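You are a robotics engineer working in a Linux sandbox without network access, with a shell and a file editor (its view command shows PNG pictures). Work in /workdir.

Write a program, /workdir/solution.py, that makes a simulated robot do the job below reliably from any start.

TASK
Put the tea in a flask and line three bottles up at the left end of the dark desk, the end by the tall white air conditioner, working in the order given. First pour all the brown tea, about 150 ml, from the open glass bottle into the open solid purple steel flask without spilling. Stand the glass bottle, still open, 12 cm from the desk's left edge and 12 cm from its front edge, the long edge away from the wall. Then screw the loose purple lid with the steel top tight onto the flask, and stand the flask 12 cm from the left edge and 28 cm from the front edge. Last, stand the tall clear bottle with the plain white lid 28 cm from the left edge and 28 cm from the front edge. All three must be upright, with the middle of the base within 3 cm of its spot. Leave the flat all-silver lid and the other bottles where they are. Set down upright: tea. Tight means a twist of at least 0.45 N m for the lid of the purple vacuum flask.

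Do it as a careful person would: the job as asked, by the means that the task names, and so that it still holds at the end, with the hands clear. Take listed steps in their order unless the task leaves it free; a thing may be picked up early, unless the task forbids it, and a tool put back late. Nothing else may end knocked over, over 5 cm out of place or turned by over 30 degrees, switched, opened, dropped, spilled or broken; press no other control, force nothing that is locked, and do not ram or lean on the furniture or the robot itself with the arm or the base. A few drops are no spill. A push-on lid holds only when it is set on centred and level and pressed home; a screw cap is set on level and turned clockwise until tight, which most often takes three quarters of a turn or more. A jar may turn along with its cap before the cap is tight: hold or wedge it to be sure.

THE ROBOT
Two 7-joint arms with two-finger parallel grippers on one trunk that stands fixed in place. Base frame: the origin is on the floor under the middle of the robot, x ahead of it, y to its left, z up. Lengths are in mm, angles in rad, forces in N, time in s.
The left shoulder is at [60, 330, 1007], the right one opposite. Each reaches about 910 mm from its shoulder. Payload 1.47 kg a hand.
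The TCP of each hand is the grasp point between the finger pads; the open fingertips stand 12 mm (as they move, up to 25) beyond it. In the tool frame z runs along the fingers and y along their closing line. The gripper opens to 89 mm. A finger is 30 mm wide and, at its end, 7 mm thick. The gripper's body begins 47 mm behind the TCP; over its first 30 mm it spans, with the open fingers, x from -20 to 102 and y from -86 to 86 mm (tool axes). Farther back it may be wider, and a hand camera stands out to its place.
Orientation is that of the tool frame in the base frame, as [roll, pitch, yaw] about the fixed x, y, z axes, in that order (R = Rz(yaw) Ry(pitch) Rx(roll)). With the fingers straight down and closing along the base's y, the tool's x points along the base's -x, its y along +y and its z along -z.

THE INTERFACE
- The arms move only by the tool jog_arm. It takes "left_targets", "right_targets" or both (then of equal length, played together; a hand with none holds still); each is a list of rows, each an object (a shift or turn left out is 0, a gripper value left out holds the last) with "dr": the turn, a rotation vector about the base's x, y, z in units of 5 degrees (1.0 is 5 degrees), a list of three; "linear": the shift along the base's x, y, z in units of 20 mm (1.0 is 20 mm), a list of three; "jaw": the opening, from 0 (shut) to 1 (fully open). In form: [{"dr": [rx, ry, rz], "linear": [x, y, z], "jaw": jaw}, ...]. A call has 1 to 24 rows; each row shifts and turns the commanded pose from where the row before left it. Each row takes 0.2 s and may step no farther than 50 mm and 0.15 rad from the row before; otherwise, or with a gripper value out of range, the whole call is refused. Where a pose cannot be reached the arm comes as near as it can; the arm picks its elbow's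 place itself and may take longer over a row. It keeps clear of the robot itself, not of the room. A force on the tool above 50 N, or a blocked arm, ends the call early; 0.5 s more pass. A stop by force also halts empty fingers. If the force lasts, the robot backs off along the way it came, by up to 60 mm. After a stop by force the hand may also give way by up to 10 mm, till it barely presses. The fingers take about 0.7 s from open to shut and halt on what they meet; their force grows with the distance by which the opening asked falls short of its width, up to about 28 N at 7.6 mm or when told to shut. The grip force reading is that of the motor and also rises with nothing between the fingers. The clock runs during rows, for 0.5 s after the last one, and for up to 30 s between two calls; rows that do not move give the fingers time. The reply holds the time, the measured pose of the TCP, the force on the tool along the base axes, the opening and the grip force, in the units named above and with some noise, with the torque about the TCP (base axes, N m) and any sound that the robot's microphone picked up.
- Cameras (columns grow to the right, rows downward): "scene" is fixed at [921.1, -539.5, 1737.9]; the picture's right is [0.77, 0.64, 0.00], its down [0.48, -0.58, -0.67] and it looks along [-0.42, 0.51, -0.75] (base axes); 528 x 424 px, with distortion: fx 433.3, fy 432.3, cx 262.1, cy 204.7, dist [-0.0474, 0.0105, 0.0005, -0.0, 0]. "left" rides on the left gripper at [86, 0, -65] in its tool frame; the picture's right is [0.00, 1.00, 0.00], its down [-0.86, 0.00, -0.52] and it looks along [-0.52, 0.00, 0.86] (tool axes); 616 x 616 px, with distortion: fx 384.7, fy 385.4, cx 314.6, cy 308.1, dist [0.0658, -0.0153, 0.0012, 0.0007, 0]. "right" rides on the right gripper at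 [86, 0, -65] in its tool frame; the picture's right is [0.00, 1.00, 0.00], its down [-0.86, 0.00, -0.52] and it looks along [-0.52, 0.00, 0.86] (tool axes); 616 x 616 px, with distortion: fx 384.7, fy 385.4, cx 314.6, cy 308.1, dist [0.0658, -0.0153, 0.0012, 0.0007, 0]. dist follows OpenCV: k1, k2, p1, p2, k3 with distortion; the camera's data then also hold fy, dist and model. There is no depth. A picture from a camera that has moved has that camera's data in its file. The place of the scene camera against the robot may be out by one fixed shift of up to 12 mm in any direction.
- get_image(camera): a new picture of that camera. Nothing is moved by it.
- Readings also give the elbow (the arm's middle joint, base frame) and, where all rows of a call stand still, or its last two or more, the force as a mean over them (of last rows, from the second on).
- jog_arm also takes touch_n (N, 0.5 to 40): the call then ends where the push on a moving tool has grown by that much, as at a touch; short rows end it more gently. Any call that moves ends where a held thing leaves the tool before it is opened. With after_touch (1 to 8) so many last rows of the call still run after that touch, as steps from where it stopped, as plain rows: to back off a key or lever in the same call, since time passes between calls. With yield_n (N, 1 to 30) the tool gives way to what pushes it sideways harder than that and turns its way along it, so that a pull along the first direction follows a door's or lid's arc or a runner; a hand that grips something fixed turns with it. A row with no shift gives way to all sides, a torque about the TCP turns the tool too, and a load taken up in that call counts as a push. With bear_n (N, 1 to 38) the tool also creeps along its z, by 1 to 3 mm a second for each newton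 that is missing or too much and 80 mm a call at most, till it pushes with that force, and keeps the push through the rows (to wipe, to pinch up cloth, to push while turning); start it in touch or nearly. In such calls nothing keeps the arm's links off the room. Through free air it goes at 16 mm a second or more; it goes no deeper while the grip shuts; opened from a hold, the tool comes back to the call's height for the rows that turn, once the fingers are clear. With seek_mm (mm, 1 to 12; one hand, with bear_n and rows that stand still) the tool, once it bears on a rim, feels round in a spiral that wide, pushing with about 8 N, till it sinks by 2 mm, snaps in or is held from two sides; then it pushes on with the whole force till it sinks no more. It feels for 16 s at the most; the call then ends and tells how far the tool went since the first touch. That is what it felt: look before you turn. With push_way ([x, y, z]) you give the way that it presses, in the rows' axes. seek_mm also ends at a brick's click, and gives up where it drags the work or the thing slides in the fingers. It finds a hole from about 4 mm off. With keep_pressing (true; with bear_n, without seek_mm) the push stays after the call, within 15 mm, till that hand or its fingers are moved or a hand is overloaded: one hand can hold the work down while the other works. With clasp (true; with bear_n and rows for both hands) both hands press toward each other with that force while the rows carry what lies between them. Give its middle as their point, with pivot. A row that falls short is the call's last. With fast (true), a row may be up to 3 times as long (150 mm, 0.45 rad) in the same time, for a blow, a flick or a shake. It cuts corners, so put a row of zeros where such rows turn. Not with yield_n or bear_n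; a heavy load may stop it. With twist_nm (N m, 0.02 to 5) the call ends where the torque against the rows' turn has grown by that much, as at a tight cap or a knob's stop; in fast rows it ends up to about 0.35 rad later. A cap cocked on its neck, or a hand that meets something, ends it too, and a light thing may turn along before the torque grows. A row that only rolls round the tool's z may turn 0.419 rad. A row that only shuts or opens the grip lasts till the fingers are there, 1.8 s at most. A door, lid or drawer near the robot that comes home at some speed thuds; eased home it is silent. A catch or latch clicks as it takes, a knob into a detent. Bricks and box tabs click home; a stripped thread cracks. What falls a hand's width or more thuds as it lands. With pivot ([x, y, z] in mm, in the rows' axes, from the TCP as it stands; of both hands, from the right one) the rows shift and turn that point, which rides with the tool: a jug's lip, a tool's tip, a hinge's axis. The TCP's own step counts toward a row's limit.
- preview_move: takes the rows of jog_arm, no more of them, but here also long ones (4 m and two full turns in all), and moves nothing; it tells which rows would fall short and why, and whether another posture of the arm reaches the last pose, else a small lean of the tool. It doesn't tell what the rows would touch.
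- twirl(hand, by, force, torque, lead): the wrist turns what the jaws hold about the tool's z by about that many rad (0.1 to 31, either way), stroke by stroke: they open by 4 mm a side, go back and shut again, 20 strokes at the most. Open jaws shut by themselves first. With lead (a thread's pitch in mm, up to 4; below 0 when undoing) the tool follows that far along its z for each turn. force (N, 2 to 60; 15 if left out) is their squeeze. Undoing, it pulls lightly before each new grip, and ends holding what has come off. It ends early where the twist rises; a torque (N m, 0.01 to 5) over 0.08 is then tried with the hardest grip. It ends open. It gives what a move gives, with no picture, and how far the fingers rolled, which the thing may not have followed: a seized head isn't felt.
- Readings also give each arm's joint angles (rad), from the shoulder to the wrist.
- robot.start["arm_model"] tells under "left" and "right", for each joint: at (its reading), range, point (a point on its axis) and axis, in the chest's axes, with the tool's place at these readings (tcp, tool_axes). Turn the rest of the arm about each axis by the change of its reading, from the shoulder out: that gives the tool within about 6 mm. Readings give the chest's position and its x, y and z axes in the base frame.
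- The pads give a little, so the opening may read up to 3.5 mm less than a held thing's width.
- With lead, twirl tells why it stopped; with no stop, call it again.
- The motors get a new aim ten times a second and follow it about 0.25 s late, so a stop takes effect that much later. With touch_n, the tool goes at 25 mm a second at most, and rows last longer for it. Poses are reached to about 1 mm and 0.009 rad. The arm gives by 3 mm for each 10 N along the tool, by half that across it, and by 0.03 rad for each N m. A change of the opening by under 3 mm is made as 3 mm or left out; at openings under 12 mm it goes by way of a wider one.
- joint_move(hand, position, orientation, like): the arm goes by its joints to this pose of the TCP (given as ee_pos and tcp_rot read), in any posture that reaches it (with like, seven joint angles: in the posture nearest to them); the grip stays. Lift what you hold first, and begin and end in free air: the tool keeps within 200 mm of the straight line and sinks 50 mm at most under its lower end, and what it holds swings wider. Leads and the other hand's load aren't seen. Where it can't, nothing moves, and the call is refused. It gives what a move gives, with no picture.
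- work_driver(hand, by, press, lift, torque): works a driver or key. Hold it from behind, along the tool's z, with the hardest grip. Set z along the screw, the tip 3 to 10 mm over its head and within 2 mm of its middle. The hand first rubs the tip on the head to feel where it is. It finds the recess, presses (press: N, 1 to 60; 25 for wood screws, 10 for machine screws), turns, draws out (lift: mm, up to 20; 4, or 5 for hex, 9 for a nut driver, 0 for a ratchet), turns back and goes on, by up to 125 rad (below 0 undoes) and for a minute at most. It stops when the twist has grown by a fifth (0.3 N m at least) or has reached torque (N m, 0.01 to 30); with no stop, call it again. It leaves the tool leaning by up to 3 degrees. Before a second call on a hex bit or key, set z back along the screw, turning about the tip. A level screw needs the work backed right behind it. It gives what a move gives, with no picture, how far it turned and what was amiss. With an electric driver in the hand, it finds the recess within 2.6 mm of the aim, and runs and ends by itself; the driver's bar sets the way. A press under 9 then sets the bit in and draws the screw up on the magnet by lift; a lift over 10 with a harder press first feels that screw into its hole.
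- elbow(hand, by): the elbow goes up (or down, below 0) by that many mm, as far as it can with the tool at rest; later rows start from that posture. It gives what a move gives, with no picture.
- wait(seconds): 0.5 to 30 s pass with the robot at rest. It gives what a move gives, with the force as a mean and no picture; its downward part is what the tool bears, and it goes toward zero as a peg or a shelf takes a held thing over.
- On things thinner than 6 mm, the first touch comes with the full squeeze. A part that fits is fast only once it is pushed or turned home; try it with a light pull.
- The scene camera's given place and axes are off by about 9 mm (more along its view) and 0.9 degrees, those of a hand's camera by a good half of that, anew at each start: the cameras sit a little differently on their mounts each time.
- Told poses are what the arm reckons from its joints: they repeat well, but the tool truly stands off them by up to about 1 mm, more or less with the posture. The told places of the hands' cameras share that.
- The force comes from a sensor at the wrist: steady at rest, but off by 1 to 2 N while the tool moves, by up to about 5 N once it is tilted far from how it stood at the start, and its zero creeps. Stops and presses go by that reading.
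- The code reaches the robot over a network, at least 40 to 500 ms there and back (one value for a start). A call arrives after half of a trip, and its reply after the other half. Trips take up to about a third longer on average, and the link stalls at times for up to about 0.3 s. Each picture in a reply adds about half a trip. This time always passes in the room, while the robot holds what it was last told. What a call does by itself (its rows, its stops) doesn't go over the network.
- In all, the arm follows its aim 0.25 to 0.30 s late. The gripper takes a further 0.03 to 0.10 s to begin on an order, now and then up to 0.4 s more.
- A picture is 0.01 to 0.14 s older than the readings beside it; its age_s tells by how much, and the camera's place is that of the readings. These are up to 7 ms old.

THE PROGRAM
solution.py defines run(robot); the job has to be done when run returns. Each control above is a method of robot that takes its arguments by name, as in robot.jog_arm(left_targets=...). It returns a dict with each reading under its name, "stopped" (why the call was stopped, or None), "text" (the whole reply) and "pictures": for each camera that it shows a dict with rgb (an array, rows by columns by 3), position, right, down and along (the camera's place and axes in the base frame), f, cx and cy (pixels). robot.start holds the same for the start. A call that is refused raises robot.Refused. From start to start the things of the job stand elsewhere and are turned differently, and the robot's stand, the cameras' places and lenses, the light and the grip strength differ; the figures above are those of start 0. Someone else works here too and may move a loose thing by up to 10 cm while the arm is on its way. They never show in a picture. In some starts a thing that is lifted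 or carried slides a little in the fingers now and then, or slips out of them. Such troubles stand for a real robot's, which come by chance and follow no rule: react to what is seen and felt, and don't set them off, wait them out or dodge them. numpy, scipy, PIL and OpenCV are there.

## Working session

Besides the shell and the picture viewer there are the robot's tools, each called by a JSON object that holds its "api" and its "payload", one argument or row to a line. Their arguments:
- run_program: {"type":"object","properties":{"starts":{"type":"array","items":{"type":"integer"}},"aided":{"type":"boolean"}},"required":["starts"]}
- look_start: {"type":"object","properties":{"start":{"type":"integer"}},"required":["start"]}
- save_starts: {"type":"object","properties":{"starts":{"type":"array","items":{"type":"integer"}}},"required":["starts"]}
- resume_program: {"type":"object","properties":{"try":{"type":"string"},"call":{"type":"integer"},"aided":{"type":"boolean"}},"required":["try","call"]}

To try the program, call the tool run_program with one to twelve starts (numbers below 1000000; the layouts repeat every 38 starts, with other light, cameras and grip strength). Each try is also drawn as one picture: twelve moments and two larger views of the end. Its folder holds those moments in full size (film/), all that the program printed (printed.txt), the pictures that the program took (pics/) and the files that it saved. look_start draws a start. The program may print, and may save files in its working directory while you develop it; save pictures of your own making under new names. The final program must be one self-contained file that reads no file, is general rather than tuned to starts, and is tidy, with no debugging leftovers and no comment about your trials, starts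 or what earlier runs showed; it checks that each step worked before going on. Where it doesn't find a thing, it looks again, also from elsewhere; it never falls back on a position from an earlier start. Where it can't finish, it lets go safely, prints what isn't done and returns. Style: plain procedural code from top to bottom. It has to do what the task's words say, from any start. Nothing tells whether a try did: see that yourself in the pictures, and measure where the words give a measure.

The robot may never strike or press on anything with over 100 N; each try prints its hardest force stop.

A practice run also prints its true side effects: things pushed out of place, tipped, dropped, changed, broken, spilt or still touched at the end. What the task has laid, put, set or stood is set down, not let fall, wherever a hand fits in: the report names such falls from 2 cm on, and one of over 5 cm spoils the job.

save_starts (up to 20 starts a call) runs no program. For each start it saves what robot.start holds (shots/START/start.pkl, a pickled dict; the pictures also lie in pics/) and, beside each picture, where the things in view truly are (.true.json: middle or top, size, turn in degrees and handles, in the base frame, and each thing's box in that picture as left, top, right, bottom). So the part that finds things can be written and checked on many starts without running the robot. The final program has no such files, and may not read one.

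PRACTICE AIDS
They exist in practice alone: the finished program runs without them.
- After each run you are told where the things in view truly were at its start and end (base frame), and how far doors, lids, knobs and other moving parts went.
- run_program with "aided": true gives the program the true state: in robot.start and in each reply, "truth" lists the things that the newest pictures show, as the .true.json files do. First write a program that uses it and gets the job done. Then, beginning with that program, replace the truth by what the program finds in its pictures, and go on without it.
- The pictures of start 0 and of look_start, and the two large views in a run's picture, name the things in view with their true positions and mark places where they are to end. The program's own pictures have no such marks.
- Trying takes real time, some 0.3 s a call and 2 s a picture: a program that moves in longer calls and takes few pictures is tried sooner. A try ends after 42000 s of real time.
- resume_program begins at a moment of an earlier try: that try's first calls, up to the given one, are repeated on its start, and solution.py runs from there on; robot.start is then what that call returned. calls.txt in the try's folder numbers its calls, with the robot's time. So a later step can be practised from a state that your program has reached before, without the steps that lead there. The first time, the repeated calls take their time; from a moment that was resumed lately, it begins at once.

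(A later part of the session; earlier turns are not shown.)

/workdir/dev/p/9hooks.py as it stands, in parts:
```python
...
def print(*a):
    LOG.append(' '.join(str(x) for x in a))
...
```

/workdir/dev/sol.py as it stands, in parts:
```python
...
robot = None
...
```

View /workdir/dev/z.png

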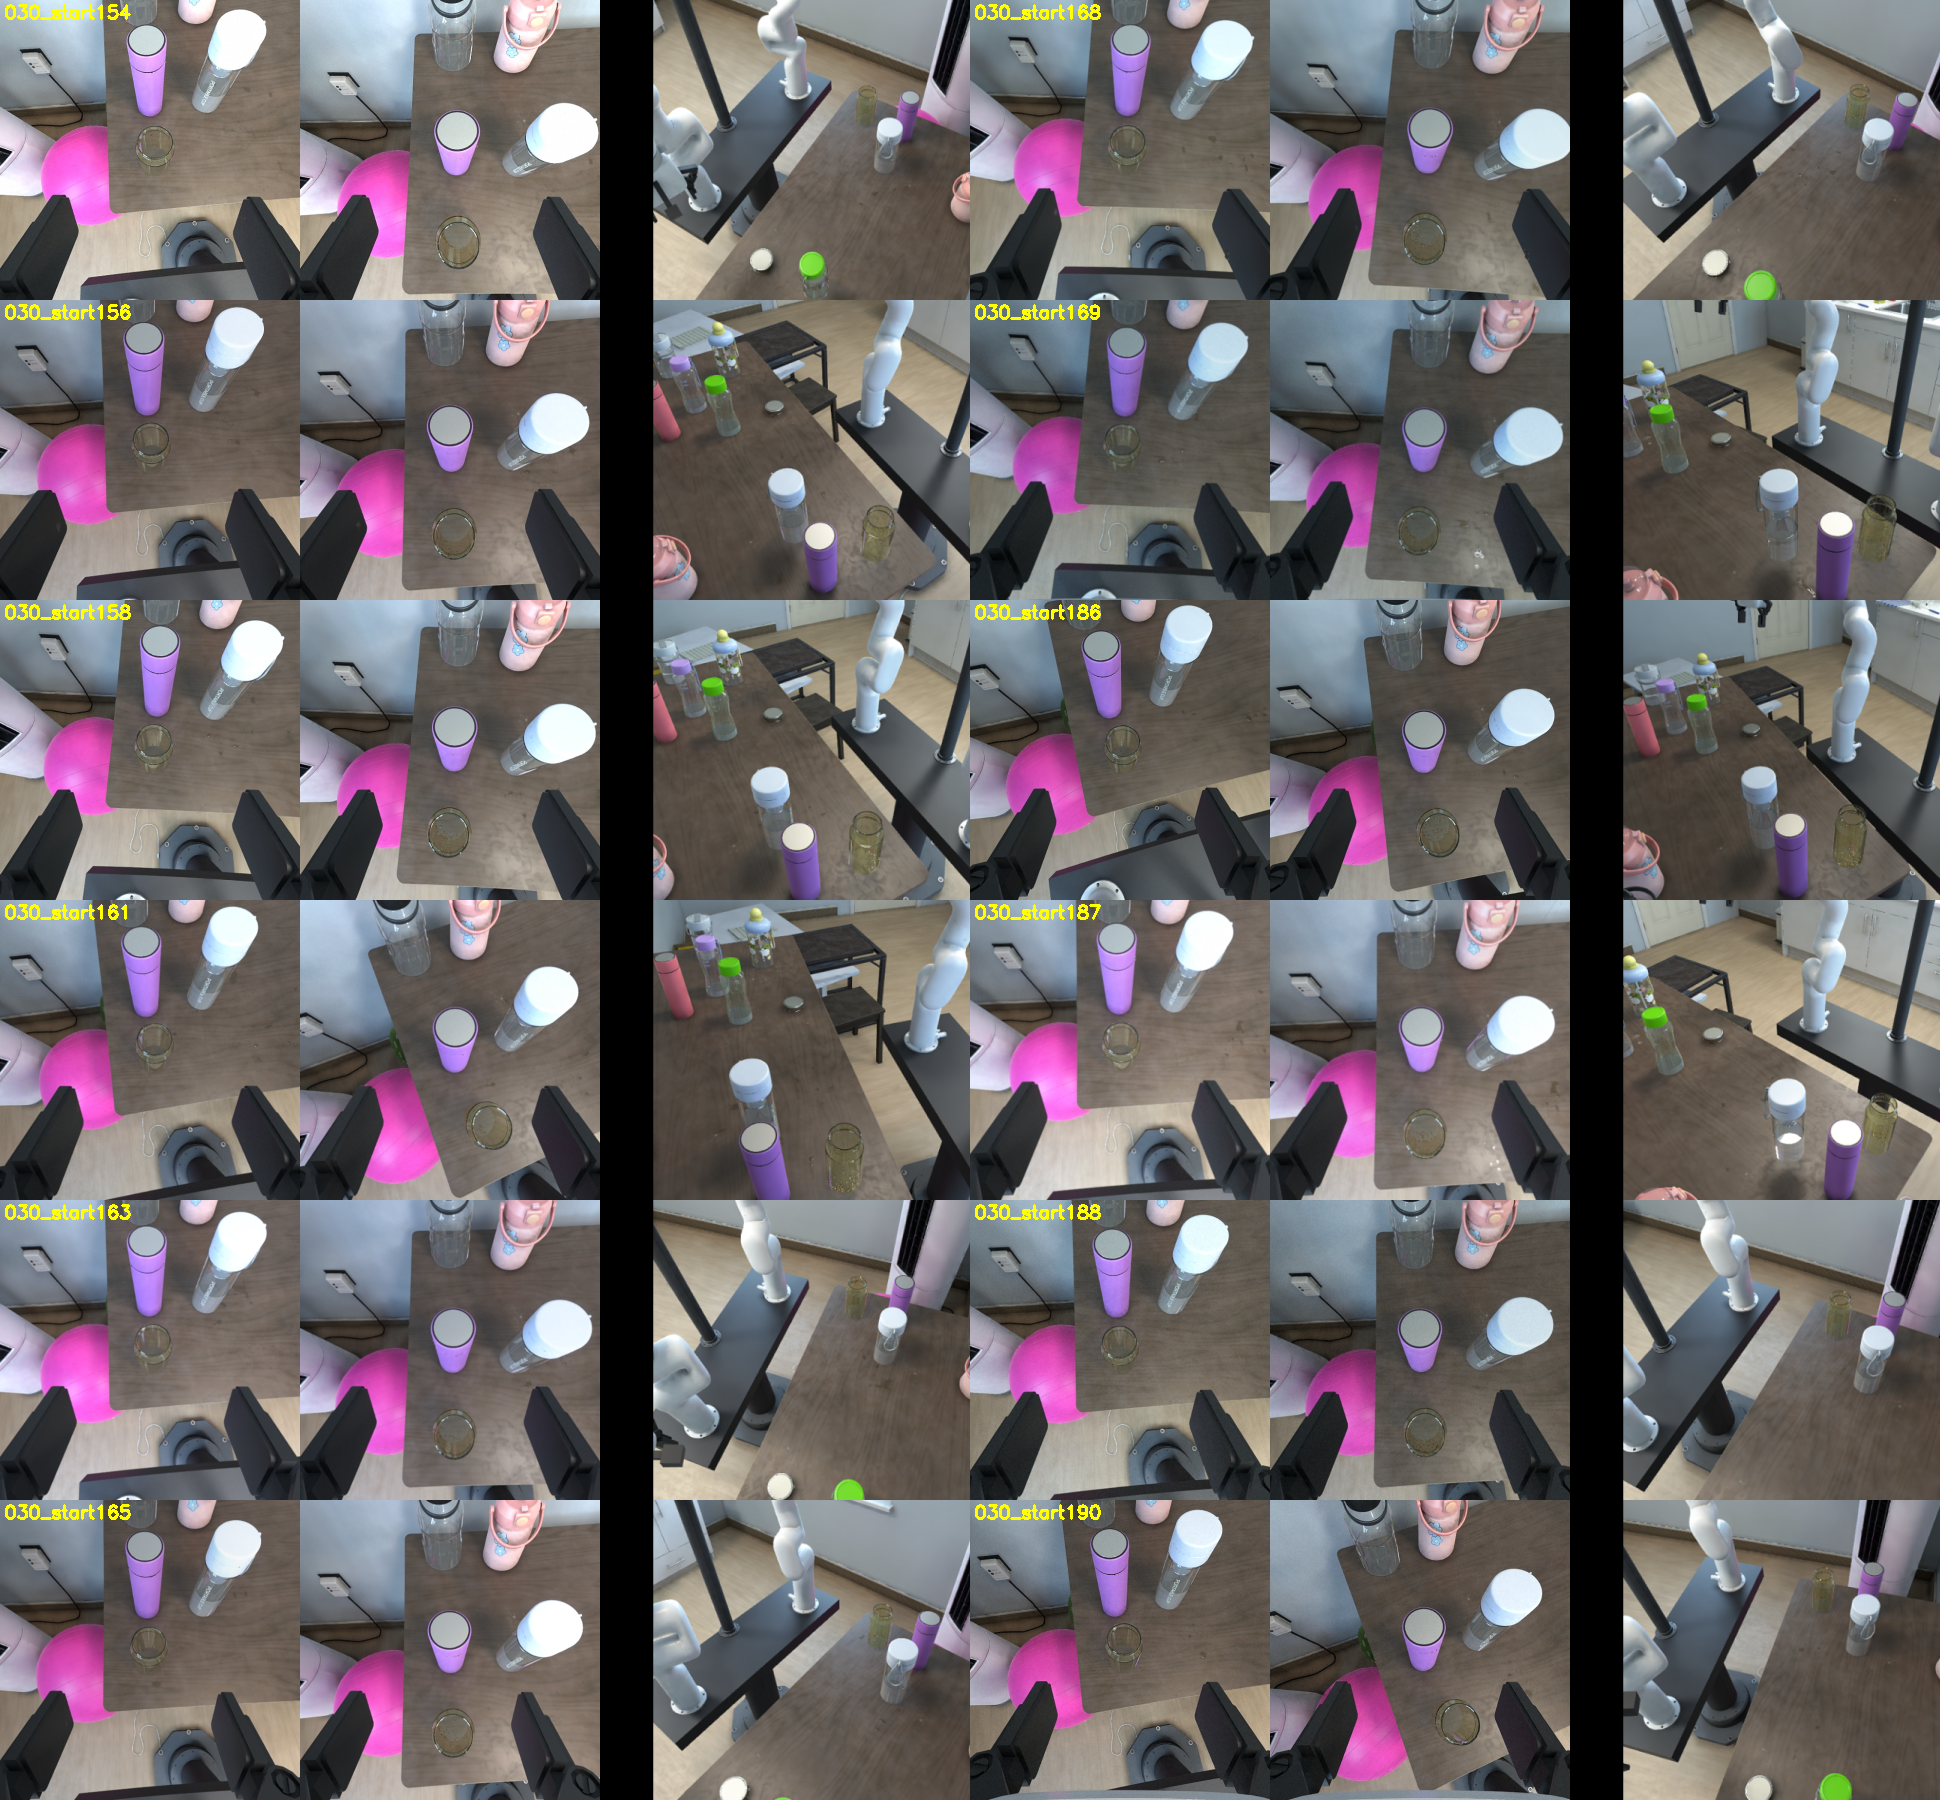

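```bash
cd /workdir; sed -n 186,197p runs/030_start154/calls.txt; cat > solution.py <<'EOF'
def run(robot):
    r = robot.start
    print('at the call', r['right_ee_pos'], r['right_force'], r['right_gripper_width'], r.get('stopped'))
    print([l for l in r['text'].split('\n') if not l.startswith(('left', 'right', 'chest', 'time'))])
    for cam in ('right', 'scene'):
        print(cam, [(t['name'], t['centre'], t['tilt']) for t in robot.get_image(camera=cam)['truth'] if t['name'].startswith('clear')])
EOF
```

```text
186 453.6 s get_image
187 458.1 s jog_arm
188 459.3 s wait
189 461.2 s jog_arm
190 462.7 s jog_arm
191 464.0 s wait
192 465.1 s jog_arm
193 470.1 s jog_arm
194 472.8 s jog_arm
195 473.0 s get_image
196 476.8 s joint_move
197 477.7 s jog_arm
```

{"api": "resume_program", "payload": {
  "try": "030_start154",
  "call": 191,
  "aided": true
}}

```text
start 154: the program ran to its end; ended at 465 s after 2 calls; force stops 0; side effects: white bottle is still touched; picture: runs/031_start154/film.png
truly, at the start (base frame, mm): yellow glass tea bottle middle [607.0, -324.0, 956.0], turned 20.0 degrees; purple vacuum flask middle [560.0, -95.0, 977.0], turned -132.0 degrees; desk top [696.0, -350.0, 875.0], turned -90.0 degrees; clear bottle with the white lid middle [750.0, -100.0, 976.0], turned -90.0 degrees; lid of the purple vacuum flask middle [420.0, -130.0, 893.0], turned -90.0 degrees
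truly, at the end (base frame, mm): yellow glass tea bottle middle [463.0, 227.0, 956.0], turned 73.0 degrees; purple vacuum flask middle [627.0, 226.0, 977.0], turned -80.0 degrees; desk top [696.0, -350.0, 875.0], turned -90.0 degrees; clear bottle with the white lid middle [749.0, -98.0, 976.0], turned -85.0 degrees; loop of the white bottle middle [753.0, -146.0, 1040.0]; lid of the clear bottle with the white lid middle [749.0, -102.0, 1053.0], turned -85.0 degrees; catch button of the pink jug middle [895.0, 50.0, 1034.0], slid to -0.0 (shut 0.0, open 3.0); stiff handle of the pink jug middle [908.0, 50.0, 995.0], turned to -30.9 degrees (shut -30.0, open 90.0); pink straw jug middle [950.0, 50.0, 952.0], turned -90.0 degrees; lid of the pink straw jug middle [949.0, 50.0, 979.0], turned -90.0 degrees; flip cover of the pink jug middle [949.0, 50.0, 1069.0], turned to 0.2 degrees (shut 0.0, open 125.0); green water bottle middle [639.0, -434.0, 981.0], turned -82.0 degrees; lid of the purple vacuum flask middle [627.0, 226.0, 1077.0], turned -55.0 degrees; lid of the green water bottle middle [640.0, -439.0, 1077.0], turned -82.0 degrees; stiff carrying ring of the black bottle middle [921.0, 230.0, 1060.0], turned to -14.5 degrees (shut -14.0, open 90.0); tether of the spout cap middle [954.0, 207.0, 1097.0]
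truly, parts that move: catch button of the pink jug slides from 0 (shut) to 3 (open) mm: -0 at the start, -0 to -0 on the way, -0 at the end; stiff carrying ring of the black bottle turns from -14 (shut) to 90 (open) degrees: -14.5 at the start, -14.5 to -14.5 on the way, -14.5 at the end; stiff handle of the pink jug turns from -30 (shut) to 90 (open) degrees: -30.9 at the start, -30.9 to -30.9 on the way, -30.9 at the end; flip cover of the pink jug turns from 0 (shut) to 125 (open) degrees: 0.2 at the start, 0.2 to 0.2 on the way, 0.2 at the end
at the call [743.8, -98.1, 970.1] [-1.3, -0.5, 3.9] 75.9 None
[]
right [('clear bottle with the white lid', [748.0, -98.0, 976.0], 0)]
scene [('clear bottle with the white lid', [749.0, -98.0, 976.0], 0)]
```

```bash
cd /workdir; cp dev/final_v4.py solution.py; for d in runs/030_*; do cmp solution.py $d/solution.py || echo DIFFERS $d; done; python3 -c "import solution; print('imports, run:', callable(solution.run))"; rm -rf __pycache__; wc -l solution.py; head -4 solution.py; tail -8 solution.py
```

```text
imports, run: True
967 solution.py
"""Pour the tea into the flask, close the flask, and line three bottles up at the desk's left end.

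Lengths are in mm and angles in rad. A pose is a pair (position, rotation matrix) in the base frame.
The place of a thing is the middle of its base.
        to_do.pop(0)
        check_spots()
    except (RuntimeError, robot.Refused) as trouble:
        print(f'Not done: {", ".join(to_do)}. Reason: {trouble}.')
        for hand in sorted(held):
            put_down(hand)
    for hand in SIDE:
        park(hand)
```

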